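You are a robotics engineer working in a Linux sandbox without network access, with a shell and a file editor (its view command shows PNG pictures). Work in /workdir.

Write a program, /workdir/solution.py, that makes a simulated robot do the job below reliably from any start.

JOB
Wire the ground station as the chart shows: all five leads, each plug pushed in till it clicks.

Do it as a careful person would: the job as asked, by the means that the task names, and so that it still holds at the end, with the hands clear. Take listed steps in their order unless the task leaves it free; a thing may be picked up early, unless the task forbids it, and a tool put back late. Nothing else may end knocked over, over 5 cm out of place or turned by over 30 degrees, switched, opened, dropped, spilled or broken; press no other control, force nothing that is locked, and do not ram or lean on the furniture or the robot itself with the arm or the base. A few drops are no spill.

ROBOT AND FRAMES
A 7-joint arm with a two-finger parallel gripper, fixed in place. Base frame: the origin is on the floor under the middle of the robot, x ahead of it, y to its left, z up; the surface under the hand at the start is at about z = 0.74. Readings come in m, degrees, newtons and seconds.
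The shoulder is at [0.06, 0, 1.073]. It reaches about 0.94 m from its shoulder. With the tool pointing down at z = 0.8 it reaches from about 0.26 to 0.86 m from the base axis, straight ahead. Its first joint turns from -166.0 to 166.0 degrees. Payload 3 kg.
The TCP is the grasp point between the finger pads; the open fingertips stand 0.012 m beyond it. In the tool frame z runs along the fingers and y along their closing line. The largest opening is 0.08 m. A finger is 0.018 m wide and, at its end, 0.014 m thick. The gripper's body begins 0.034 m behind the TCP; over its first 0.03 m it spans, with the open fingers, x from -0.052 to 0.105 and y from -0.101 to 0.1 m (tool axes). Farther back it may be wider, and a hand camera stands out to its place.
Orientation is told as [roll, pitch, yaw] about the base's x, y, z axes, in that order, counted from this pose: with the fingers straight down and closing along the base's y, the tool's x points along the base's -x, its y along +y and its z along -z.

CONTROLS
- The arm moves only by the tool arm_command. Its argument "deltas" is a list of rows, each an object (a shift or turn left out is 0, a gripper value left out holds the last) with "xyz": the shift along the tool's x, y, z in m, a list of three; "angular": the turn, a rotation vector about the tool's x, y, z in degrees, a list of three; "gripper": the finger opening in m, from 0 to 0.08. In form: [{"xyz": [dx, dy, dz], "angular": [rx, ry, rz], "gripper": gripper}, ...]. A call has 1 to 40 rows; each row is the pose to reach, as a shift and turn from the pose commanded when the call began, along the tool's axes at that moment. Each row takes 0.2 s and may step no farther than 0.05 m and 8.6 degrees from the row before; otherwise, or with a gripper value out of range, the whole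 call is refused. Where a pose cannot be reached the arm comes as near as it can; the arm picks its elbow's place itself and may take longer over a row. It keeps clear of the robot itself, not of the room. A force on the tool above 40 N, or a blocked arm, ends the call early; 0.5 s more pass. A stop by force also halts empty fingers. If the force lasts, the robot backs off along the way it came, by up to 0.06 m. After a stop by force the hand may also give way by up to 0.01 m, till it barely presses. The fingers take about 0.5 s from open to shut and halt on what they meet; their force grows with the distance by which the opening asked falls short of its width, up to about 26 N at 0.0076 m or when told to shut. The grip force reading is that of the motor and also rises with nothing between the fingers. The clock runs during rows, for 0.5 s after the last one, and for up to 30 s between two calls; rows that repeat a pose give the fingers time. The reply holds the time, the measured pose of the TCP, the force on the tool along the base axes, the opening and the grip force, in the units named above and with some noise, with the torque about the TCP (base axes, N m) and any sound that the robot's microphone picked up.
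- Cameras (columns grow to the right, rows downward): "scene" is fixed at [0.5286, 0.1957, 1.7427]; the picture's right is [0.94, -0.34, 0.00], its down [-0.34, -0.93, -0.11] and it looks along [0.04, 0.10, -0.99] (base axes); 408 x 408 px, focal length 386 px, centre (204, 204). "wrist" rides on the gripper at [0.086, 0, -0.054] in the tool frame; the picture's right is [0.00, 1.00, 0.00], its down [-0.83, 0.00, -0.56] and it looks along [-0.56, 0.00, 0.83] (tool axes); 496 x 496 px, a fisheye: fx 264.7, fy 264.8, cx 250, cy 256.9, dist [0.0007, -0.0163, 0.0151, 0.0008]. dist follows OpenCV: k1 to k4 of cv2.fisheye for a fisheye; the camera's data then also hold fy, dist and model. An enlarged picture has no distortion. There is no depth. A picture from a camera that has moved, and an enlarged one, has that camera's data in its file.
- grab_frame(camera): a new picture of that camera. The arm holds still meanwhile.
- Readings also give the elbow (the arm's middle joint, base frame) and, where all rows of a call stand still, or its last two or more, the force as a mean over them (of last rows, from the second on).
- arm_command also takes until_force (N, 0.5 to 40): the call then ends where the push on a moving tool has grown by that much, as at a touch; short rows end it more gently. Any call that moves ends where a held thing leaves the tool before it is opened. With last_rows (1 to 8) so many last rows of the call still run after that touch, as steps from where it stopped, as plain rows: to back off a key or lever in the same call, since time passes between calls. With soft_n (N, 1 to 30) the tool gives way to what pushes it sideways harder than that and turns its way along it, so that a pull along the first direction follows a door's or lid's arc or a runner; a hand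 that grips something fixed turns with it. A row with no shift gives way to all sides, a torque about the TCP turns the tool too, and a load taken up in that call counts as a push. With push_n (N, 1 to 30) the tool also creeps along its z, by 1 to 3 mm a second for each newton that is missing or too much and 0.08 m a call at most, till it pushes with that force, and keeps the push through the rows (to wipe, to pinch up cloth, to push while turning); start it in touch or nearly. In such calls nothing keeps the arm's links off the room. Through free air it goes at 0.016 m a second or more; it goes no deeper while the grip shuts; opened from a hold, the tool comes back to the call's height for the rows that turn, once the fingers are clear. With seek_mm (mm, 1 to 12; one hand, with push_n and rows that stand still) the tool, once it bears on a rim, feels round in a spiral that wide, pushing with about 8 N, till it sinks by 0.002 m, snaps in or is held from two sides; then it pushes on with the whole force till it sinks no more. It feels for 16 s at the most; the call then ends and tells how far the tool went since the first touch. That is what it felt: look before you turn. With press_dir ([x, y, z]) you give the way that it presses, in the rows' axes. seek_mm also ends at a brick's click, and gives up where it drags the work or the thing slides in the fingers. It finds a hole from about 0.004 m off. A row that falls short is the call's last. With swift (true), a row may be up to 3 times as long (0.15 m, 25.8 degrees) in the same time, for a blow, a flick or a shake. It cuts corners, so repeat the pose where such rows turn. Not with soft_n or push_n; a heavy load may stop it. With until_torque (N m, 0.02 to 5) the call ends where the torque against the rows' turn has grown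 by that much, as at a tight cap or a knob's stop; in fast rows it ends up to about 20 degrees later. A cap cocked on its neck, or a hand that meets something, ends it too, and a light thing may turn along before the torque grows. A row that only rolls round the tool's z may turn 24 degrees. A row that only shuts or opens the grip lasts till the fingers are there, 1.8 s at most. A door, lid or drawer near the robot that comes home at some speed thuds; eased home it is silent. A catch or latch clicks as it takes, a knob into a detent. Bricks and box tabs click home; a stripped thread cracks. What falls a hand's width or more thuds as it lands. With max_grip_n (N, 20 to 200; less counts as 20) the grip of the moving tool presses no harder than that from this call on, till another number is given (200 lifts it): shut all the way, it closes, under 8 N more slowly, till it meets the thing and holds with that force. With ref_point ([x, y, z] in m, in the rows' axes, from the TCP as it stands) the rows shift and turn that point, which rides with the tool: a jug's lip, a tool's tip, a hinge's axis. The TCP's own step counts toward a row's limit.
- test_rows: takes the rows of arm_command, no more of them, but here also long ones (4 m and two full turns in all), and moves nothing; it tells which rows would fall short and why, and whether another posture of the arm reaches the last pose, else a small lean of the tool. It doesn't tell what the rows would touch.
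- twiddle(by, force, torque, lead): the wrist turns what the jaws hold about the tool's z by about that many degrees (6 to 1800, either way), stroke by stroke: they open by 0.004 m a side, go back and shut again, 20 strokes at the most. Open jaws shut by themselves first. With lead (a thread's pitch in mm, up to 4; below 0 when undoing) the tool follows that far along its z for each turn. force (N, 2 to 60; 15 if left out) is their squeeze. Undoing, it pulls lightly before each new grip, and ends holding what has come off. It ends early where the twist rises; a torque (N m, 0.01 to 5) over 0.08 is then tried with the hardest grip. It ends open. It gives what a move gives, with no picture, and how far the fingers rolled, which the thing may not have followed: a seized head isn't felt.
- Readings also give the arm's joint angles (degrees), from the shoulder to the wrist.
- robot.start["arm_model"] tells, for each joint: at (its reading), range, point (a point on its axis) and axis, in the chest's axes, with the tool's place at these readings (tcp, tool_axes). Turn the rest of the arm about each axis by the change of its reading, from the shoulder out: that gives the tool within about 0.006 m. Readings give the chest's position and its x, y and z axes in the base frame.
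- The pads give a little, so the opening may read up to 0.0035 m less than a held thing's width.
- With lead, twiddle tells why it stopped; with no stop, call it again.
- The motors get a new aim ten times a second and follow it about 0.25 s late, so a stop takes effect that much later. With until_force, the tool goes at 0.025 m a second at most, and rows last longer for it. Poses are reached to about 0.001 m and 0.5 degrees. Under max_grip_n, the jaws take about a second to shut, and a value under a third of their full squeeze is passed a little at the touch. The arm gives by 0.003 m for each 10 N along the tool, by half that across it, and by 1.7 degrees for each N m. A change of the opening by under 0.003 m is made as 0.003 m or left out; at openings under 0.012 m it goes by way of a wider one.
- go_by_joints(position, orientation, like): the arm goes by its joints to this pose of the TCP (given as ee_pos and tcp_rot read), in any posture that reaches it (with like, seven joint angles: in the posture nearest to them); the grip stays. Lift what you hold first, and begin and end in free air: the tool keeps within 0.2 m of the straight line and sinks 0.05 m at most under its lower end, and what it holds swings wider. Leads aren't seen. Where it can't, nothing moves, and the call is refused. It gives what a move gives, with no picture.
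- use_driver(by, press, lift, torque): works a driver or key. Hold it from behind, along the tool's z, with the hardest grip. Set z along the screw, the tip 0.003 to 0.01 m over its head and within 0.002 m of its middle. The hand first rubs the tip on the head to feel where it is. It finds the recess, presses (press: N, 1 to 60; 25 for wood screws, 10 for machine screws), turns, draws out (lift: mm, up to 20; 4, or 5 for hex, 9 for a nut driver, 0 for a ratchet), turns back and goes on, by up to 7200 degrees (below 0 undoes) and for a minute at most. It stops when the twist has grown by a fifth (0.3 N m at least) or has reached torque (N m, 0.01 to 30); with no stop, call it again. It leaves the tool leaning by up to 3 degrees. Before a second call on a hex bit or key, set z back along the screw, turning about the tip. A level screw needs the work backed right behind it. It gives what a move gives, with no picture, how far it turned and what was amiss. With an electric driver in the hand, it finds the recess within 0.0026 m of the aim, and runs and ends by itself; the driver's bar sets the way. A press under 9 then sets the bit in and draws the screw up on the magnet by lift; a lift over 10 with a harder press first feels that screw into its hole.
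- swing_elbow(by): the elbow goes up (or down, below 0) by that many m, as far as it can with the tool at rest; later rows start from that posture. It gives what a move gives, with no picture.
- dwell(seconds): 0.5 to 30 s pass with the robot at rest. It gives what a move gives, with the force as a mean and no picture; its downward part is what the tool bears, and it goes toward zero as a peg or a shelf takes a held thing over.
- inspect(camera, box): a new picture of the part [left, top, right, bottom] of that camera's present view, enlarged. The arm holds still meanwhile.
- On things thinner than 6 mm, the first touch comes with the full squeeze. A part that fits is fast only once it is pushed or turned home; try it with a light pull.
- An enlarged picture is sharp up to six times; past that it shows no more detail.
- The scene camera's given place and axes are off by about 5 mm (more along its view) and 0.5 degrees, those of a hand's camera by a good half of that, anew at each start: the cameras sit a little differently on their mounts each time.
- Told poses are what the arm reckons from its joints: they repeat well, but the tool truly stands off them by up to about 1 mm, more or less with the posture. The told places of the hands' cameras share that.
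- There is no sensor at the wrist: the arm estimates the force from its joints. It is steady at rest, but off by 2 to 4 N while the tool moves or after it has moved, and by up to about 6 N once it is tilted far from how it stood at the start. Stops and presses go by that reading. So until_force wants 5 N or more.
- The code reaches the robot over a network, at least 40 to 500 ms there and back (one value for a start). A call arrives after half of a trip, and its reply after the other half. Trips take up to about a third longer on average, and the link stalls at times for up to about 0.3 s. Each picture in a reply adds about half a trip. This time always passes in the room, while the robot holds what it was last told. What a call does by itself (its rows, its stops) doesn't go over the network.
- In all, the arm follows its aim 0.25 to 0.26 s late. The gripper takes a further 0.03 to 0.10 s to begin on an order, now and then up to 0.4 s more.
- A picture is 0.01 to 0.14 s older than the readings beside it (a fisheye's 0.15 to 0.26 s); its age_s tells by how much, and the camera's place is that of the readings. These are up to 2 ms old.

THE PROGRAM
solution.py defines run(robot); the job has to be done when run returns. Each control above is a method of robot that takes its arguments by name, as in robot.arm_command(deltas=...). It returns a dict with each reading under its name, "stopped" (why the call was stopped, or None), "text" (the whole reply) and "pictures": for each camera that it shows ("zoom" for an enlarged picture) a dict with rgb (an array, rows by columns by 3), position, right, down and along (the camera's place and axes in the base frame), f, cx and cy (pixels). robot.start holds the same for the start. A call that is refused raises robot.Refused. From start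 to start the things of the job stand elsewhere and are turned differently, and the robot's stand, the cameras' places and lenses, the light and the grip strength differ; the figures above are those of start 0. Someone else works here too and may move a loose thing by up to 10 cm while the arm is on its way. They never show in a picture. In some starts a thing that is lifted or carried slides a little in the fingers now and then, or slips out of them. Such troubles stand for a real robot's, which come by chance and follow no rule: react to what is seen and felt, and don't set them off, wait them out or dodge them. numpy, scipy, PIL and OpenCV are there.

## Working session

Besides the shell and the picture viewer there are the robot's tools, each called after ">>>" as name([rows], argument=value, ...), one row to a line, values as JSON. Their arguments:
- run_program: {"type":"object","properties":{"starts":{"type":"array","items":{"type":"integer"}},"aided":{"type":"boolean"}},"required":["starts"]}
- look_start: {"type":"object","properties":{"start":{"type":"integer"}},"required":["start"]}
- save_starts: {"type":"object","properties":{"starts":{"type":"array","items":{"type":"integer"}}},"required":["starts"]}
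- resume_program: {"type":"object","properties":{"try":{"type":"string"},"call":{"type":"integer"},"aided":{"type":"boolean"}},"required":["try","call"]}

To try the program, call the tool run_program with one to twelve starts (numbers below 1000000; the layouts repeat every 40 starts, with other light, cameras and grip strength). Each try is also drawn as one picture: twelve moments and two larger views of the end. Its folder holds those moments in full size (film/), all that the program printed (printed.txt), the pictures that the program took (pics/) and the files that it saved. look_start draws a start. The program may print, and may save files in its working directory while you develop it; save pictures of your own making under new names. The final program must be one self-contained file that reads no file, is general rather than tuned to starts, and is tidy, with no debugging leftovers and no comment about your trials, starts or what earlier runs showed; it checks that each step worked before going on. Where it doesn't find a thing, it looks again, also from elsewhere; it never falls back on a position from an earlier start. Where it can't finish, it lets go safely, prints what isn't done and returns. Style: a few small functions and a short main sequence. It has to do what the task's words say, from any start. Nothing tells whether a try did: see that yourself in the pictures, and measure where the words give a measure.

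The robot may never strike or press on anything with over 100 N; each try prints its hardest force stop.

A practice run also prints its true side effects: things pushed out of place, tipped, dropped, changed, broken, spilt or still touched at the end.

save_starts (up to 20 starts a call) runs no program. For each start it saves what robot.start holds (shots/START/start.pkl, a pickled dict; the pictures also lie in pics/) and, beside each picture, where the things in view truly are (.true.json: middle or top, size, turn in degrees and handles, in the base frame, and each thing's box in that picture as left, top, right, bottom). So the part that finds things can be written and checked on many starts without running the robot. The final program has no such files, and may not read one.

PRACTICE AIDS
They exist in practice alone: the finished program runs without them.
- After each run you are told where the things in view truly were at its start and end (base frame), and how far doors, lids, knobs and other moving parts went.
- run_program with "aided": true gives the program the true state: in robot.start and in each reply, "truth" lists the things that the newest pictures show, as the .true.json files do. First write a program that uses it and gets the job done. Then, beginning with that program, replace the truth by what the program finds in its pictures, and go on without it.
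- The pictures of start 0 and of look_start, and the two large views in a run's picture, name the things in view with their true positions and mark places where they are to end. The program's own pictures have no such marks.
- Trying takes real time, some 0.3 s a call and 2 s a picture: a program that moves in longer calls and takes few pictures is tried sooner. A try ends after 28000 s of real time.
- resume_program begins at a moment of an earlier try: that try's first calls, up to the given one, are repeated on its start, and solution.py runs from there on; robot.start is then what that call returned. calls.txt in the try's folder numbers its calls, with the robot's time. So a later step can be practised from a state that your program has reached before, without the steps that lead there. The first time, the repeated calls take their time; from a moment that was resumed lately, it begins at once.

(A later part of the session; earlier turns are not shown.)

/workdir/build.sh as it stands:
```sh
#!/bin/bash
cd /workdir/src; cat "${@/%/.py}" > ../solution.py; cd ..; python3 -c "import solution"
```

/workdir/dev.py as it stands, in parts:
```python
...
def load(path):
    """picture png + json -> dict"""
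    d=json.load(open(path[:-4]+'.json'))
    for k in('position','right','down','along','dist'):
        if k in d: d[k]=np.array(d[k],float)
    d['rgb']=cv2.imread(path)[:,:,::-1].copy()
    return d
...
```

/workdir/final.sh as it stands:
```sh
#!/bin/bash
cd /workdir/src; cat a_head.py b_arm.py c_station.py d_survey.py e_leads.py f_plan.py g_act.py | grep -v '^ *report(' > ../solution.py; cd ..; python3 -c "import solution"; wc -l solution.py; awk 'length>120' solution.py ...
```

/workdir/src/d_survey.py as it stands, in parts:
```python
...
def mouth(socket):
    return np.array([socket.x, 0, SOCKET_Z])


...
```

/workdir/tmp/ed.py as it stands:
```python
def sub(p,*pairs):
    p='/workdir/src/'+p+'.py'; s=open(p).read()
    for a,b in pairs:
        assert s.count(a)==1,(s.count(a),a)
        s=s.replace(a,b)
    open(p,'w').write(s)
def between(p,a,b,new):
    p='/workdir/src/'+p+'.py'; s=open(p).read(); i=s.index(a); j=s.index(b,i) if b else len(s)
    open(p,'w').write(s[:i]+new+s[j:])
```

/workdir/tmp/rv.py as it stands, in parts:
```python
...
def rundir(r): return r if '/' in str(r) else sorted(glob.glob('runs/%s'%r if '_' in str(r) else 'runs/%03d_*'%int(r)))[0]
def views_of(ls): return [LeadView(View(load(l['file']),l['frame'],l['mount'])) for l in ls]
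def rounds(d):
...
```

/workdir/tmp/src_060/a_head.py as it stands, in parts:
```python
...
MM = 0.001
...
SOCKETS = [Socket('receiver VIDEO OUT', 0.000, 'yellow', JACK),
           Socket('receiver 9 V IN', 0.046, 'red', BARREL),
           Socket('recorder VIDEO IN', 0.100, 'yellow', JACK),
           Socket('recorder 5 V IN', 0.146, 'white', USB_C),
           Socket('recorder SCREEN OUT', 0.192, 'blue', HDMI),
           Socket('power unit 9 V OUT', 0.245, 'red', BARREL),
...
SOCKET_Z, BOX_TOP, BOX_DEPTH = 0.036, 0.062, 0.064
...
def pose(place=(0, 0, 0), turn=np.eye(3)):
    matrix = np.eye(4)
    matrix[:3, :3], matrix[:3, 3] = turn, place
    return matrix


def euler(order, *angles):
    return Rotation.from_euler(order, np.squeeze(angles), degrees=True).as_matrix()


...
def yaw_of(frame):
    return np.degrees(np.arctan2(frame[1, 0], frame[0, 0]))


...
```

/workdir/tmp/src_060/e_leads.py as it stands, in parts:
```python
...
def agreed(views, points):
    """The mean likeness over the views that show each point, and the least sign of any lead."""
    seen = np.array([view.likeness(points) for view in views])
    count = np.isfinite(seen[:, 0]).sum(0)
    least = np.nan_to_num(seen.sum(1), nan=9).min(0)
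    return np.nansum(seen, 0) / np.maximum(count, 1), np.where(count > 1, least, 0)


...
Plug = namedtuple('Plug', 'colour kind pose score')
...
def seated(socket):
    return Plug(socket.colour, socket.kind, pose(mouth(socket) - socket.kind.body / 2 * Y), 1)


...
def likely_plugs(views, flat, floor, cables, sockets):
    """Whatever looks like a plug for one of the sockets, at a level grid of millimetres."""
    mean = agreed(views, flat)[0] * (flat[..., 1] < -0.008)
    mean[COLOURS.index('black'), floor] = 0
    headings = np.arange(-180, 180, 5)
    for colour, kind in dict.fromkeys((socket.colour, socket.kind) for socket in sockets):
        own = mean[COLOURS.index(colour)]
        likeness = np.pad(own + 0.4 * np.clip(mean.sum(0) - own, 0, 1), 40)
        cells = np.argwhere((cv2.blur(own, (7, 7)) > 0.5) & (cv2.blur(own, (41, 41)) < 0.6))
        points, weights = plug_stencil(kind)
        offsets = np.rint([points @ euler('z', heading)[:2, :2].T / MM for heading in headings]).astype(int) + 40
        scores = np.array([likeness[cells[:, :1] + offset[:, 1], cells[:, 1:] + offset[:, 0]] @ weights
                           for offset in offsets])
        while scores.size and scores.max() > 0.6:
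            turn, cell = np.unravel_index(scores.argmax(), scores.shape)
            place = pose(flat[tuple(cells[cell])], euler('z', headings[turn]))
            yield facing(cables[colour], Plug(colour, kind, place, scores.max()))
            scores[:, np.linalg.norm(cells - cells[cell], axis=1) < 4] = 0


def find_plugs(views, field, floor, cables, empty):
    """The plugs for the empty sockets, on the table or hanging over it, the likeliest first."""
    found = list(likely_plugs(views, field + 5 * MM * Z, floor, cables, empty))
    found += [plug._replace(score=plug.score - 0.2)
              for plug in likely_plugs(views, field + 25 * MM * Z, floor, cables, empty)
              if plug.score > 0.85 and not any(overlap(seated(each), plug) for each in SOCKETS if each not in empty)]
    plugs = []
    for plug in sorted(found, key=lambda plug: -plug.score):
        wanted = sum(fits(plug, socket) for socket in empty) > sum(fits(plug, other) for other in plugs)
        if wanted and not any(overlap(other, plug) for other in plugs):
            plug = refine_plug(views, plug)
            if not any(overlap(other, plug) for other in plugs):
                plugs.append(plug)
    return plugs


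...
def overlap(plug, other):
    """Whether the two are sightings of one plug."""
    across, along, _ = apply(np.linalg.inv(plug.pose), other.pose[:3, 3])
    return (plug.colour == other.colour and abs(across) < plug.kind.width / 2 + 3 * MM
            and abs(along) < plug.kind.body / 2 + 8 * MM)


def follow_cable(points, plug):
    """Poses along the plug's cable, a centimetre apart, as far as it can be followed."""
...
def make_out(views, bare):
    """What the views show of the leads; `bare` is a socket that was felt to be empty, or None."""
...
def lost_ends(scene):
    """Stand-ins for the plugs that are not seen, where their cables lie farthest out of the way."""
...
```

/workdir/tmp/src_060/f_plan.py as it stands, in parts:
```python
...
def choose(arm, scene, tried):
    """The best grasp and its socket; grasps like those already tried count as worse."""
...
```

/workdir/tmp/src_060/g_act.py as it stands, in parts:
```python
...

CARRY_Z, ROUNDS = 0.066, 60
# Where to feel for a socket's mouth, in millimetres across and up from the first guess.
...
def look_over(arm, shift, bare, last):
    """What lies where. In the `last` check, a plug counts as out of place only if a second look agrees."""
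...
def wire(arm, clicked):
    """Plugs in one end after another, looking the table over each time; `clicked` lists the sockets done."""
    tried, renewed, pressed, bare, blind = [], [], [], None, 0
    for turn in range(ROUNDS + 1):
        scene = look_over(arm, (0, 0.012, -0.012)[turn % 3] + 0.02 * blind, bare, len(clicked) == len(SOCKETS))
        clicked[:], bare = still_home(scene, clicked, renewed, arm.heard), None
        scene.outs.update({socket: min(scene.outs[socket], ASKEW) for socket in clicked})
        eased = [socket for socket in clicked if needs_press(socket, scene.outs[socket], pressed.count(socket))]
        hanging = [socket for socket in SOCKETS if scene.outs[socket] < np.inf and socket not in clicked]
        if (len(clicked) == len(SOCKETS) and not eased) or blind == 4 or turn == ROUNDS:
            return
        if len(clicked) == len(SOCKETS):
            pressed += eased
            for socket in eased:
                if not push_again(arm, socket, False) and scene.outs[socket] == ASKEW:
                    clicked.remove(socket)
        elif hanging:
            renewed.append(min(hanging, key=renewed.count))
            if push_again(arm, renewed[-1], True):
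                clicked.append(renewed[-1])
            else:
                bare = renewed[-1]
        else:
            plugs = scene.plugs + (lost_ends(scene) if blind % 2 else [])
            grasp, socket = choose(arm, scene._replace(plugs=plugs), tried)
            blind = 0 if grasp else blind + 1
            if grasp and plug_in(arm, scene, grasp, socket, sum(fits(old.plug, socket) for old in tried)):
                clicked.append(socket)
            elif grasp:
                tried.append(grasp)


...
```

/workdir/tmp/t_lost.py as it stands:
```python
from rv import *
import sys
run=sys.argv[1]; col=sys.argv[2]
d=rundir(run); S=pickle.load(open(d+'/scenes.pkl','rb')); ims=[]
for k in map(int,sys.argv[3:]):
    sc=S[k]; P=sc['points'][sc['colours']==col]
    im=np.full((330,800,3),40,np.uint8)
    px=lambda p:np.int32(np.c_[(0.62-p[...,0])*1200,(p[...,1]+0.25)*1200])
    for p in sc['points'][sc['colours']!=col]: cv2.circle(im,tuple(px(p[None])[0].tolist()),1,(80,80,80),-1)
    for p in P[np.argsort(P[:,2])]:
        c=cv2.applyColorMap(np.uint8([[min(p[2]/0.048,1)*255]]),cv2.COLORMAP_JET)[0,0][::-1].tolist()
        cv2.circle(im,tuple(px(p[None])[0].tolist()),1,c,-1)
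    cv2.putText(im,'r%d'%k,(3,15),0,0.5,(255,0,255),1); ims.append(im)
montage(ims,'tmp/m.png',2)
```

```bash
cd /workdir && nproc && cp -r src tmp/src_066 && cat tmp/ed.py && cat > tmp/e67.py <<'E'
from ed import *
sub('e_leads.py',
 ("mean = agreed(views, flat)[0] * (flat[..., 1] < -0.008)","mean = agreed(views, flat)[0] * (flat[..., 1] < -0.0055 - 0.55 * flat[..., 2])"),
 ("""    found += [plug._replace(score=plug.score - 0.2)
              for plug in likely_plugs(views, field + 25 * MM * Z, floor, cables, empty)""",
  """    found += [plug._replace(score=plug.score - 0.2) for height in (25 * MM, 40 * MM)
              for plug in likely_plugs(views, field + height * Z, floor, cables, empty)"""))
E
cd tmp && python3 e67.py; cd .. && grep -n "def lost_ends" -A 14 src/*.py | head -20; cat py; cat tmp/dev.py | head -40
```

```text
2
def sub(p,*pairs):
    p='/workdir/src/'+p+'.py'; s=open(p).read()
    for a,b in pairs:
        assert s.count(a)==1,(s.count(a),a)
        s=s.replace(a,b)
    open(p,'w').write(s)
def between(p,a,b,new):
    p='/workdir/src/'+p+'.py'; s=open(p).read(); i=s.index(a); j=s.index(b,i) if b else len(s)
    open(p,'w').write(s[:i]+new+s[j:])
src/e_leads.py:299:def lost_ends(scene):
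src/e_leads.py-300-    """Stand-ins for the plugs that are not seen, where their cables lie farthest out of the way."""
src/e_leads.py-301-    ends = []
src/e_leads.py-302-    for socket in SOCKETS:
src/e_leads.py-303-        low = scene.points[(scene.colours == socket.colour) & (scene.points[:, 2] < 0.012)]
src/e_leads.py-304-        if (scene.outs[socket] == np.inf and len(low) > 50
src/e_leads.py-305-                and not any(fits(plug, socket) for plug in scene.plugs + ends)):
src/e_leads.py-306-            end = low[np.linalg.norm(low - np.clip(low, (0.05, -0.22, 0), (0.5, -0.1, 1)), axis=1).argmax()]
src/e_leads.py-307-            plugs = [Plug(socket.colour, socket.kind, pose(end, euler('z', heading)) @ pose(-0.01 * Y), 0)
src/e_leads.py-308-                     for heading in range(0, 360, 20)]
src/e_leads.py-309-            ends.append(max(plugs, key=lambda plug: len(follow_cable(low, plug))))
src/e_leads.py-310-    return ends
#!/bin/bash
cd /workdir; PYTHONPATH=/workdir:$PYTHONPATH exec python3 "$@"Traceback (most recent call last):
  File "/workdir/tmp/e67.py", line 2, in <module>
    sub('e_leads.py',
    ~~~^^^^^^^^^^^^^^
     ("mean = agreed(views, flat)[0] * (flat[..., 1] < -0.008)","mean = agreed(views, flat)[0] * (flat[..., 1] < -0.0055 - 0.55 * flat[..., 2])"),
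     ^^^^^^^^^^^^^^^^^^^^^^^^^^^^^^^^^^^^^^^^^^^^^^^^^^^^^^^^^^^^^^^^^^^^^^^^^^^^^^^^^^^^^^^^^^^^^^^^^^^^^^^^^^^^^^^^^^^^^^^^^^^^^^^^^^^^^^^^^^^^^
    ...<2 lines>...
      """    found += [plug._replace(score=plug.score - 0.2) for height in (25 * MM, 40 * MM)
      ^^^^^^^^^^^^^^^^^^^^^^^^^^^^^^^^^^^^^^^^^^^^^^^^^^^^^^^^^^^^^^^^^^^^^^^^^^^^^^^^^^^^^^^
                  for plug in likely_plugs(views, field + height * Z, floor, cables, empty)"""))
                  ^^^^^^^^^^^^^^^^^^^^^^^^^^^^^^^^^^^^^^^^^^^^^^^^^^^^^^^^^^^^^^^^^^^^^^^^^^^^^^
  File "/workdir/tmp/ed.py", line 2, in sub
    p='/workdir/src/'+p+'.py'; s=open(p).read()
                                 ~~~~^^^
FileNotFoundError: [Errno 2] No such file or directory: '/workdir/src/e_leads.py.py'
cat: tmp/dev.py: No such file or directory
```

```bash
cd /workdir && cat > tmp/e67.py <<'E'
from ed import *
sub('e_leads',
 ("mean = agreed(views, flat)[0] * (flat[..., 1] < -0.008)","mean = agreed(views, flat)[0] * (flat[..., 1] < -0.0055 - 0.55 * flat[..., 2])"),
 ("""    found += [plug._replace(score=plug.score - 0.2)
              for plug in likely_plugs(views, field + 25 * MM * Z, floor, cables, empty)""",
  """    found += [plug._replace(score=plug.score - 0.2) for height in (25 * MM, 40 * MM)
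              for plug in likely_plugs(views, field + height * Z, floor, cables, empty)"""))
between('e_leads','def lost_ends(scene):',None,'''def lost_ends(scene):
    """Stand-ins for the plugs of the empty sockets, where their cables lie farthest out of the way."""
    loose = np.all([(abs(scene.points - mouth(socket)) > (0.012, 0.06, 0.014)).any(1) | (out == np.inf)
                    for socket, out in scene.outs.items()], 0)
    for colour, kind in dict.fromkeys((each.colour, each.kind) for each in SOCKETS if scene.outs[each] == np.inf):
        points = scene.points[loose & (scene.colours == colour)]
        astray = np.linalg.norm(points - np.clip(points, (0.05, -0.22, 0), (0.5, -0.1, SOCKET_Z)), axis=1)
        for end in points[np.argsort(-astray)][::15]:
            plugs = [Plug(colour, kind, pose(end, euler('z', heading)) @ pose(-0.01 * Y), 0)
                     for heading in range(0, 360, 20)]
            lengths = [len(follow_cable(points, plug)) for plug in plugs]
            if max(lengths) >= 4:
                yield plugs[np.argmax(lengths)]
                break
''')
sub('g_act',
 ("""            plugs = scene.plugs + (lost_ends(scene) if blind % 2 else [])
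            grasp, socket = choose(arm, scene._replace(plugs=plugs), tried)
""","""            grasp, socket = choose(arm, scene, tried)
            if blind and not grasp:
                grasp, socket = choose(arm, scene._replace(plugs=list(lost_ends(scene))), tried)
"""),("CARRY_Z, ROUNDS = 0.066, 60","CARRY_Z, ROUNDS = 0.066, 80"))
E
cd tmp && python3 e67.py; cd ..; tail -c 300 src/e_leads.py | cat -A | tail -3; head -c 120 src/f_plan.py | cat -A | head -4; cat dev.py | head -40
```

```text
            if max(lengths) >= 4:$
                yield plugs[np.argmax(lengths)]$
                break$
$
$
# ---------------------------------------------------------------- choosing a grasp$
$
import json,pickle,glob,numpy as np,cv2
def load(path):
    """picture png + json -> dict"""
    d=json.load(open(path[:-4]+'.json'))
    for k in('position','right','down','along','dist'):
        if k in d: d[k]=np.array(d[k],float)
    d['rgb']=cv2.imread(path)[:,:,::-1].copy()
    return d
def start(s): return pickle.load(open(f'/workdir/shots/{s}/start.pkl','rb'))
def truth(s):
    T={}
    for c in('scene','wrist'):
        for t in json.load(open(f'/workdir/shots/{s}/pics/000_{c}.true.json'))['things']:
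            T[(t['name'],tuple(t['centre']))]=t
    return list(T.values())
def axes(p): return np.array([p['right'],p['down'],p['along']])
def project(p,X):
    c=(np.asarray(X,float)-p['position'])@axes(p).T
    if p.get('model')=='fisheye':
        r=np.hypot(c[...,0],c[...,1]); t=np.arctan2(r,c[...,2]); k=p['dist']
        td=t*(1+k[0]*t**2+k[1]*t**4+k[2]*t**6+k[3]*t**8); s=td/np.maximum(r,1e-9)
    else: s=1/c[...,2]
    return np.stack([p['cx']+p['f']*c[...,0]*s,p['cy']+p.get('fy',p['f'])*c[...,1]*s],-1)
def ray(p,uv):
    uv=np.asarray(uv,float)
    x=(uv[...,0]-p['cx'])/p['f']; y=(uv[...,1]-p['cy'])/p.get('fy',p['f'])
    if p.get('model')=='fisheye':
        td=np.hypot(x,y); t=td.copy(); k=p['dist']
        for _ in range(10): t=td/(1+k[0]*t**2+k[1]*t**4+k[2]*t**6+k[3]*t**8)
        s=np.sin(t)/np.maximum(td,1e-9); c=np.stack([x*s,y*s,np.cos(t)],-1)
    else:
        c=np.stack([x,y,np.ones_like(x)],-1); c/=np.linalg.norm(c,axis=-1,keepdims=True)
    return c@axes(p)
def onz(p,uv,z):
    d=ray(p,uv); return p['position']+d*((z-p['position'][2])/d[...,2])[...,None]
def save(path,rgb): cv2.imwrite(path,np.ascontiguousarray(rgb[:,:,::-1]))
def montage(files,out,cols=4,size=None):
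    ims=[cv2.imread(f) if isinstance(f,str) else np.ascontiguousarray(f[:,:,::-1]) for f in files]
    if size: ims=[cv2.resize(i,(size,int(size*i.shape[0]/i.shape[1])),interpolation=cv2.INTER_AREA if size<i.shape[1] else cv2.INTER_CUBIC) for i in ims]
    h=max(i.shape[0] for i in ims); w=max(i.shape[1] for i in ims); rows=-(-len(ims)//cols)
```

```bash
cd /workdir && cat > tmp/t_new.py <<'E'
from rv import *
cv2.setNumThreads(1)
f=lambda c,P,s:'%s(%d,%d,%d)h%d s%.2f'%(c[:3],*P[:3,3]*1e3,yaw_of(P),s)
for a in sys.argv[1:]:
    run,lo,hi=a.split(':'); d=rundir(run); R=rounds(d); S=pickle.load(open(d+'/scenes.pkl','rb')); same=0
    for k in range(int(lo),min(int(hi),len(S),len(R))):
        if len(R[k]['scan'])<6: continue
        sc=make_out(views_of(R[k]['scan']),None)
        old=[(c,P,s) for c,kd,P,s in S[k]['plugs']]; new=[(p.colour,p.pose,p.score) for p in sc.plugs]
        near=lambda a,B:any(a[0]==b[0] and np.linalg.norm((a[1]-b[1])[:3,3])<0.004 for b in B)
        gone=[f(*a) for a in old if not near(a,new)]; came=[f(*a) for a in new if not near(a,old)]
        if gone or came: print(run,k,'gone',gone,'came',came,flush=True)
        else: same+=1
        if 'grasp' not in S[k] and np.inf in sc.outs.values():
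            t=time.time(); print(run,k,'lost',[f(p.colour,p.pose,0) for p in lost_ends(sc)],'%.1fs'%(time.time()-t),flush=True)
    print(run,'same',same,flush=True)
E
(./py tmp/t_new.py 066_start270:6:36 066_start289:6:20 066_start348:0:14 066_start311:0:14 > tmp/o1.txt 2>&1 &) ; timeout 560 ./py tmp/t_new.py 066_start308:14:52 064_start230:20:50 > tmp/o2.txt 2>&1; cat tmp/o1.txt tmp/o2.txt
```

```text
066_start270 8 gone ['bla(422,-54,8)h-39 s0.58'] came ['bla(654,-298,51)h-74 s0.69']
066_start270 11 gone [] came ['bla(445,-69,38)h-75 s0.85']
066_start270 12 gone ['bla(366,-132,2)h-160 s0.65'] came ['bla(446,-67,37)h-70 s0.98']
066_start270 13 gone ['bla(365,-133,-1)h-165 s0.63'] came ['bla(446,-67,36)h-70 s0.91']
066_start270 14 gone [] came ['bla(441,-66,38)h-76 s0.84']
066_start270 14 lost ['bla(262,-298,38)h-100 s0.00'] 0.1s
066_start270 15 gone ['bla(361,-124,4)h-158 s0.64'] came ['bla(441,-65,37)h-70 s0.97']
066_start270 16 gone ['bla(361,-130,0)h-165 s0.65'] came ['bla(439,-64,36)h-70 s0.95']
066_start270 17 gone [] came ['bla(443,-55,37)h-65 s0.87']
066_start270 17 lost ['bla(298,-298,38)h-100 s0.00'] 0.1s
066_start270 18 gone ['bla(370,-136,5)h-167 s0.61'] came ['bla(441,-55,39)h-65 s0.96']
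066_start270 19 gone ['bla(368,-126,4)h-165 s0.63'] came ['bla(442,-55,39)h-62 s0.97']
066_start270 20 gone [] came ['bla(442,-57,38)h-68 s0.85']
066_start270 20 lost ['bla(304,-298,41)h-100 s0.00'] 0.1s
066_start270 21 gone ['bla(364,-122,3)h-162 s0.64'] came ['bla(442,-55,38)h-66 s0.94']
066_start270 22 gone [] came ['bla(436,-57,37)h-67 s0.93']
066_start270 22 lost ['bla(438,-59,32)h0 s0.00'] 0.1s
066_start270 23 gone ['bla(364,-90,5)h-21 s0.61'] came ['bla(437,-56,37)h-65 s0.94']
066_start270 24 gone ['bla(372,-132,3)h-108 s0.61'] came ['bla(444,-65,35)h-80 s0.98']
066_start270 25 gone ['bla(374,-131,2)h-110 s0.61'] came ['bla(444,-66,36)h-85 s0.97']
066_start270 26 gone [] came ['bla(446,-66,35)h-84 s0.90']
066_start270 26 lost ['bla(202,-298,38)h-100 s0.00'] 0.1s
066_start270 27 gone ['bla(372,-129,3)h-111 s0.62'] came ['bla(446,-65,35)h-85 s0.97']
066_start270 30 gone ['bla(342,-112,4)h138 s0.61'] came ['bla(336,-20,41)h-11 s0.66']
066_start270 30 lost ['bla(338,-71,38)h40 s0.00'] 0.1s
066_start270 31 gone [] came ['bla(258,-305,42)h-60 s0.77']
066_start270 32 lost ['bla(323,-73,41)h-40 s0.00'] 0.2s
066_start270 33 lost ['bla(321,-73,41)h-40 s0.00'] 0.1s
066_start270 34 lost ['bla(137,-28,47)h100 s0.00'] 0.4s
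066_start270 35 lost ['bla(380,-7,2)h-80 s0.00'] 0.0s
066_start270 same 10
066_start289 14 gone ['bla(367,-139,3)h115 s0.71'] came ['bla(657,-300,48)h-68 s0.76']
066_start289 same 13
066_start308 20 lost ['blu(393,-13,2)h-40 s0.00'] 0.0s
066_start308 22 gone ['blu(395,-17,11)h-65 s0.89'] came []
066_start308 23 lost ['blu(394,-15,2)h-19 s0.00'] 0.0s
066_start308 25 gone ['blu(398,-23,11)h-49 s0.85'] came []
066_start308 28 lost ['blu(342,-29,8)h-19 s0.00'] 0.7s
066_start308 30 lost ['blu(334,-29,14)h-19 s0.00'] 0.7s
066_start308 31 lost ['blu(334,-29,11)h-19 s0.00'] 0.7s
066_start308 32 lost ['blu(199,-27,20)h0 s0.00'] 0.7s
066_start308 35 gone ['whi(379,-129,5)h-138 s0.92', 'bla(369,-14,8)h15 s0.75'] came ['blu(257,-85,6)h35 s0.90', 'blu(341,-186,3)h-138 s0.38']
066_start308 36 gone ['bla(365,-24,4)h29 s1.20', 'whi(383,-141,4)h-143 s0.96', 'whi(379,-112,6)h136 s0.76', 'blu(417,-72,19)h-27 s0.65'] came ['whi(379,-129,5)h-140 s0.79']
066_start308 37 gone ['whi(383,-147,6)h-147 s1.07', 'bla(376,-35,3)h36 s1.02', 'blu(398,-23,7)h-3 s1.02', 'whi(379,-114,6)h135 s0.83', 'blu(415,-70,10)h20 s0.65'] came ['whi(379,-129,5)h-138 s0.92', 'bla(369,-14,8)h15 s0.75']
066_start308 38 gone ['blu(392,-25,7)h-5 s0.95', 'bla(375,-38,5)h25 s0.82', 'blu(409,-75,12)h22 s0.68'] came ['bla(365,-24,4)h29 s1.20', 'whi(383,-141,4)h-143 s0.96', 'whi(379,-112,6)h136 s0.76', 'blu(417,-72,19)h-27 s0.65']
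066_start308 38 lost ['whi(418,-31,32)h0 s0.00', 'blu(412,-21,14)h0 s0.00', 'whi(418,-31,32)h0 s0.00', 'bla(359,-15,2)h19 s0.00'] 0.2s
066_start308 39 gone ['blu(392,-25,7)h-5 s1.02', 'bla(375,-39,4)h25 s1.00', 'whi(409,-112,8)h-133 s0.78', 'blu(409,-75,11)h22 s0.73'] came ['whi(383,-147,6)h-147 s1.07', 'bla(376,-35,3)h36 s1.02', 'blu(398,-23,7)h-3 s1.02', 'whi(379,-114,6)h135 s0.83', 'blu(415,-70,10)h20 s0.65']
066_start308 40 gone ['whi(298,-128,7)h167 s1.16', 'blu(394,-76,10)h-58 s0.69'] came ['blu(409,-75,12)h22 s0.68']
066_start308 41 gone ['bla(370,-37,4)h14 s0.91', 'blu(392,-76,11)h67 s0.63'] came ['bla(375,-39,4)h25 s1.00', 'blu(409,-75,11)h22 s0.73']
066_start308 42 gone ['blu(300,-57,5)h28 s0.91'] came ['whi(298,-128,7)h167 s1.16', 'blu(391,-27,7)h-16 s0.98']
066_start308 43 gone ['blu(293,-49,6)h14 s0.83'] came ['blu(391,-27,7)h-15 s0.94', 'bla(370,-37,4)h14 s0.91', 'blu(392,-76,11)h67 s0.63']
066_start308 44 gone ['blu(262,-80,5)h35 s0.96'] came ['bla(370,-38,4)h15 s1.24', 'blu(300,-57,5)h28 s0.91', 'blu(396,-77,11)h20 s0.81']
066_start308 45 gone ['blu(310,-194,-8)h-116 s0.55'] came ['blu(293,-49,6)h14 s0.83']
066_start308 46 gone ['blu(366,-109,6)h-108 s1.07', 'blu(154,-38,10)h45 s0.80'] came ['blu(262,-80,5)h35 s0.96']
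066_start308 47 gone ['blu(165,-52,17)h70 s0.67'] came ['blu(310,-194,-8)h-116 s0.55']
066_start308 48 gone ['blu(185,-61,19)h65 s0.69'] came ['blu(366,-109,6)h-108 s1.08', 'blu(154,-38,10)h45 s0.80']
066_start308 49 gone ['blu(201,-66,15)h40 s0.75'] came ['blu(366,-109,6)h-108 s1.07', 'blu(154,-38,10)h45 s0.80']
066_start308 50 gone ['blu(153,-150,9)h73 s1.09'] came ['blu(165,-52,17)h70 s0.67']
066_start308 51 gone [] came ['blu(185,-61,19)h65 s0.69']
066_start308 51 lost ['blu(408,-27,20)h0 s0.00'] 0.1s
066_start308 same 19
064_start230 22 gone ['blu(205,-83,13)h61 s0.86'] came ['blu(220,-90,21)h59 s0.88']
064_start230 23 gone ['blu(206,-98,16)h79 s0.89'] came ['blu(346,-74,8)h78 s0.92', 'blu(205,-83,13)h61 s0.86']
064_start230 24 gone ['whi(138,-20,4)h5 s1.26', 'blu(160,-90,10)h75 s0.88', 'blu(342,-99,13)h65 s0.76'] came ['blu(206,-98,16)h79 s0.89']
064_start230 25 gone [] came ['whi(138,-21,3)h6 s1.27']
064_start230 26 gone ['blu(180,-99,11)h80 s0.80', 'blu(350,-71,7)h-51 s0.77'] came ['whi(138,-20,4)h5 s1.26', 'blu(160,-90,10)h75 s0.88', 'blu(342,-99,13)h65 s0.76']
064_start230 27 gone ['blu(187,-85,11)h75 s0.88', 'blu(348,-73,8)h47 s0.88'] came ['blu(162,-91,11)h75 s0.84', 'blu(343,-99,14)h67 s0.79']
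064_start230 28 gone ['blu(251,-173,9)h75 s0.93', 'blu(351,-75,9)h45 s0.89'] came ['blu(180,-99,11)h80 s0.80', 'blu(350,-71,7)h-51 s0.77']
064_start230 29 gone ['blu(374,-69,6)h50 s0.90', 'blu(281,-122,8)h73 s0.76'] came ['blu(187,-85,11)h75 s0.88', 'blu(348,-73,8)h47 s0.88']
064_start230 30 gone ['blu(376,-74,6)h36 s0.98', 'blu(249,-192,16)h98 s0.84'] came ['blu(251,-173,9)h75 s0.93', 'blu(351,-75,9)h45 s0.89']
064_start230 31 gone ['blu(391,-53,5)h37 s0.96', 'blu(291,-143,14)h83 s0.81'] came ['blu(374,-69,6)h50 s0.90', 'blu(281,-122,8)h73 s0.76']
064_start230 32 gone ['blu(391,-54,6)h37 s0.91', 'blu(287,-98,10)h65 s0.73'] came ['blu(376,-74,6)h36 s0.98', 'blu(249,-192,16)h98 s0.84']
064_start230 33 gone ['blu(286,-100,14)h62 s0.79'] came ['blu(391,-53,5)h37 s0.96', 'blu(291,-143,14)h83 s0.81']
064_start230 34 gone ['blu(293,-103,11)h77 s0.82'] came ['blu(391,-54,6)h37 s0.91', 'blu(287,-98,10)h65 s0.73']
064_start230 35 gone ['blu(306,-165,10)h103 s0.74'] came ['blu(286,-100,14)h62 s0.79']
064_start230 36 gone ['blu(288,-119,8)h73 s0.79'] came ['blu(293,-103,11)h77 s0.82']
064_start230 37 gone ['blu(311,-177,7)h89 s0.81'] came ['blu(306,-165,10)h103 s0.74']
064_start230 38 gone ['blu(255,-170,8)h95 s0.77'] came ['blu(288,-119,8)h73 s0.79']
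064_start230 39 gone ['blu(266,-126,12)h44 s0.76'] came ['blu(311,-177,7)h89 s0.81']
064_start230 40 gone ['blu(281,-110,8)h42 s0.77'] came ['blu(255,-170,8)h95 s0.77']
064_start230 41 gone ['blu(282,-194,13)h105 s0.80'] came ['blu(266,-126,12)h44 s0.76']
064_start230 42 gone ['blu(291,-131,8)h66 s0.81'] came ['blu(281,-110,8)h42 s0.77']
064_start230 43 gone ['blu(302,-56,11)h40 s0.79'] came ['blu(282,-194,13)h105 s0.80']
064_start230 44 gone ['blu(293,-140,11)h58 s0.78'] came ['blu(291,-131,8)h66 s0.81']
064_start230 45 gone ['blu(305,-145,6)h74 s0.79'] came ['blu(302,-56,11)h40 s0.79']
064_start230 46 gone ['blu(287,-93,10)h48 s0.81'] came ['blu(293,-140,11)h58 s0.78']
064_start230 47 gone ['blu(304,-173,12)h82 s0.80'] came ['blu(305,-145,6)h74 s0.79']
064_start230 48 gone ['blu(309,-123,8)h65 s0.84'] came ['blu(287,-93,10)h48 s0.81']
064_start230 49 gone ['blu(330,-191,7)h89 s0.77'] came ['blu(304,-173,12)h82 s0.80']
064_start230 same 2
```

```bash
cd /workdir && cat tmp/o1.txt | tail -4; ./py tmp/t_lost.py 066_start270 black 30 32 34 35
```

```text
066_start270 35 lost ['bla(380,-7,2)h-80 s0.00'] 0.0s
066_start270 same 10
066_start289 14 gone ['bla(367,-139,3)h115 s0.71'] came ['bla(657,-300,48)h-68 s0.76']
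066_start289 same 13
```

View /workdir/tmp/m.png

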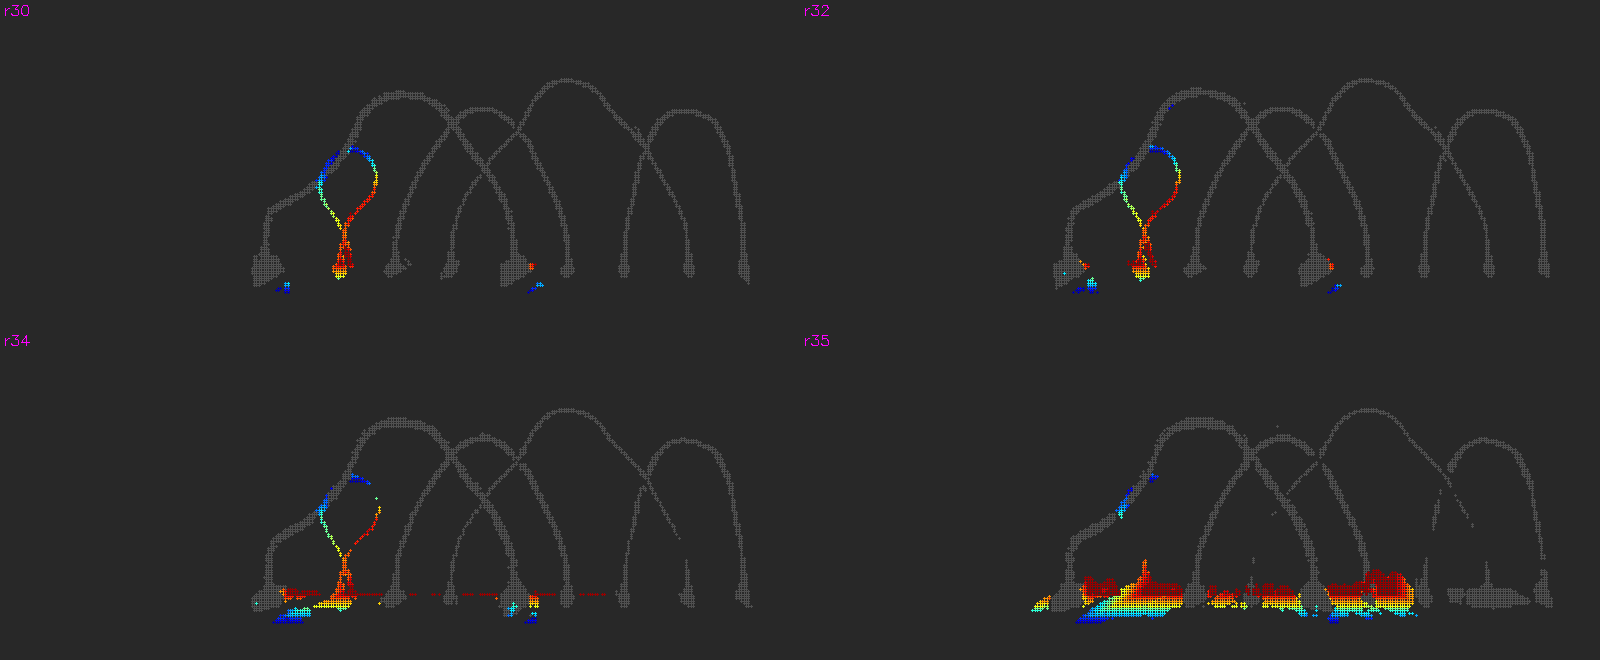

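```bash
cd /workdir && pkill -f t_new.py; cat > tmp/e68.py <<'E'
from ed import *
sub('e_leads',
 ("(flat[..., 1] < -0.0055 - 0.55 * flat[..., 2])","(flat[..., 1] < -0.008)"),
 ("""              if plug.score > 0.85 and not any(overlap(seated(each), plug) for each in SOCKETS if each not in empty)]
""","""              if plug.score > 0.85 and among_wiring(plug.pose[:3, 3])
              and not any(overlap(seated(each), plug) for each in SOCKETS if each not in empty)]
"""),
 ('''def find_plugs(''','''def among_wiring(points):
    """Whether the points lie where the wired leads can hold something up, clear of the boxes' front."""
    x, y, z = points.T
    return (x > -0.03) & (x < 0.5) & (y > -0.2) & (y < 0.02 - z)


def find_plugs('''),
 ("""    loose = np.all([(abs(scene.points - mouth(socket)) > (0.012, 0.06, 0.014)).any(1) | (out == np.inf)
                    for socket, out in scene.outs.items()], 0)
""","""    loose = (scene.points[:, 1] < -0.03) & ((scene.points[:, 2] < 0.012) | among_wiring(scene.points))
    for socket in SOCKETS:
        loose &= (abs(scene.points - mouth(socket)) > (0.012, 0.06, 0.014)).any(1) | (scene.outs[socket] == np.inf)
"""))
sub('g_act',("""        scene = look_over(arm, (0, 0.012, -0.012)[turn % 3] + 0.02 * blind, bare, len(clicked) == len(SOCKETS))
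""","""        shift = (0, 0.012, -0.012)[turn % 3] + 0.02 * min(blind, 2)
        scene = look_over(arm, shift, bare, len(clicked) == len(SOCKETS))
"""),("or blind == 4 or","or blind == 5 or"))
E
cd tmp && python3 e68.py; cd ..
cat > tmp/t_new.py <<'E'
from rv import *
cv2.setNumThreads(1)
f=lambda c,P,s:'%s(%d,%d,%d)h%d s%.2f'%(c[:3],*P[:3,3]*1e3,yaw_of(P),s)
for a in sys.argv[1:]:
    run,ks=a.split(':'); d=rundir(run); R={r['scan'][-1]['n']:r for r in rounds(d)}; S=pickle.load(open(d+'/scenes.pkl','rb')); same=0
    for k in eval(ks):
        if k>=len(S) or S[k]['n'] not in R: continue
        sc=make_out(views_of(R[S[k]['n']]['scan']),None)
        old=[(c,P,s) for c,kd,P,s in S[k]['plugs']]; new=[(p.colour,p.pose,p.score) for p in sc.plugs]
        near=lambda a,B:any(a[0]==b[0] and np.linalg.norm((a[1]-b[1])[:3,3])<0.004 for b in B)
        gone=[f(*a) for a in old if not near(a,new)]; came=[f(*a) for a in new if not near(a,old)]
        if gone or came: print(run,k,'gone',gone,'came',came,flush=True)
        else: same+=1
        if 'grasp' not in S[k] and np.inf in sc.outs.values():
            t=time.time(); print(run,k,'lost',[f(p.colour,p.pose,0) for p in lost_ends(sc)],'%.1fs'%(time.time()-t),flush=True)
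    print(run,'same',same,flush=True)
E
(timeout 400 ./py tmp/t_new.py '066_start270:8,14,26,30,31,32,33' '066_start289:range(8,19)' '066_start348:range(0,14,2)' '066_start311:range(0,14,2)' > tmp/o1.txt 2>&1 &) ; timeout 400 ./py tmp/t_new.py '066_start308:range(19,52)' > tmp/o2.txt 2>&1; cat tmp/o1.txt tmp/o2.txt
```

```text
066_start270 14 gone [] came ['bla(441,-66,38)h-76 s0.84']
066_start270 14 lost ['bla(433,-67,32)h-59 s0.00'] 0.1s
066_start270 26 gone [] came ['bla(446,-66,35)h-84 s0.90']
066_start270 26 lost ['bla(446,-63,35)h-80 s0.00'] 0.0s
066_start270 30 lost ['bla(338,-69,38)h40 s0.00'] 0.0s
066_start270 32 lost ['bla(327,-41,44)h19 s0.00'] 0.0s
066_start270 33 lost ['bla(327,-41,44)h19 s0.00'] 0.0s
066_start270 same 5
066_start289 same 11
066_start308 20 lost ['blu(351,-39,26)h-40 s0.00'] 0.1s
066_start308 22 gone ['blu(395,-17,11)h-65 s0.89'] came []
066_start308 23 lost ['blu(355,-41,20)h-40 s0.00'] 0.3s
066_start308 25 gone ['blu(398,-23,11)h-49 s0.85'] came []
066_start308 28 lost ['blu(345,-39,44)h-40 s0.00'] 0.0s
066_start308 30 lost ['blu(343,-39,41)h-40 s0.00'] 0.0s
066_start308 31 lost ['blu(343,-39,41)h-40 s0.00'] 0.0s
066_start308 32 lost ['blu(343,-39,41)h-40 s0.00'] 0.1s
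066_start308 38 lost ['blu(388,-39,14)h40 s0.00', 'bla(379,-41,20)h19 s0.00'] 0.1s
066_start308 39 gone ['whi(409,-112,8)h-133 s0.78'] came []
066_start308 same 30
```

```bash
cd /workdir && cat > src/xflip.py <<'E'

# ---- experiment only
ROUNDS=24; LATE=[]; _drawback=drawback; _choose0=choose
def choose(arm,scene,tried):
    if not LATE:
        h=np.mean([yaw_of(p.pose) for p in scene.plugs if p.colour=='black'])
        LATE.append('black' if arm.frame[0,3]>0.45 and arm.frame[1,3]>0.4 and h<-12 else 'blue'); print('late:',LATE[0])
    return _choose0(arm,scene,tried)
def drawback(scene,plug,socket):
    first='blue' if LATE[0]=='black' else 'black'
    todo=any(s.colour==first and scene.outs[s]==np.inf for s in SOCKETS)
    both=sum(s.colour==LATE[0] and scene.outs[s]==np.inf for s in SOCKETS)==2
    return _drawback(scene,plug,socket)+30*(plug.colour==LATE[0] and todo and both)
E
./build.sh a_head b_arm c_station d_survey e_leads f_plan g_act dbg dbg2 quiet xflip
```

```text
(no output)
```

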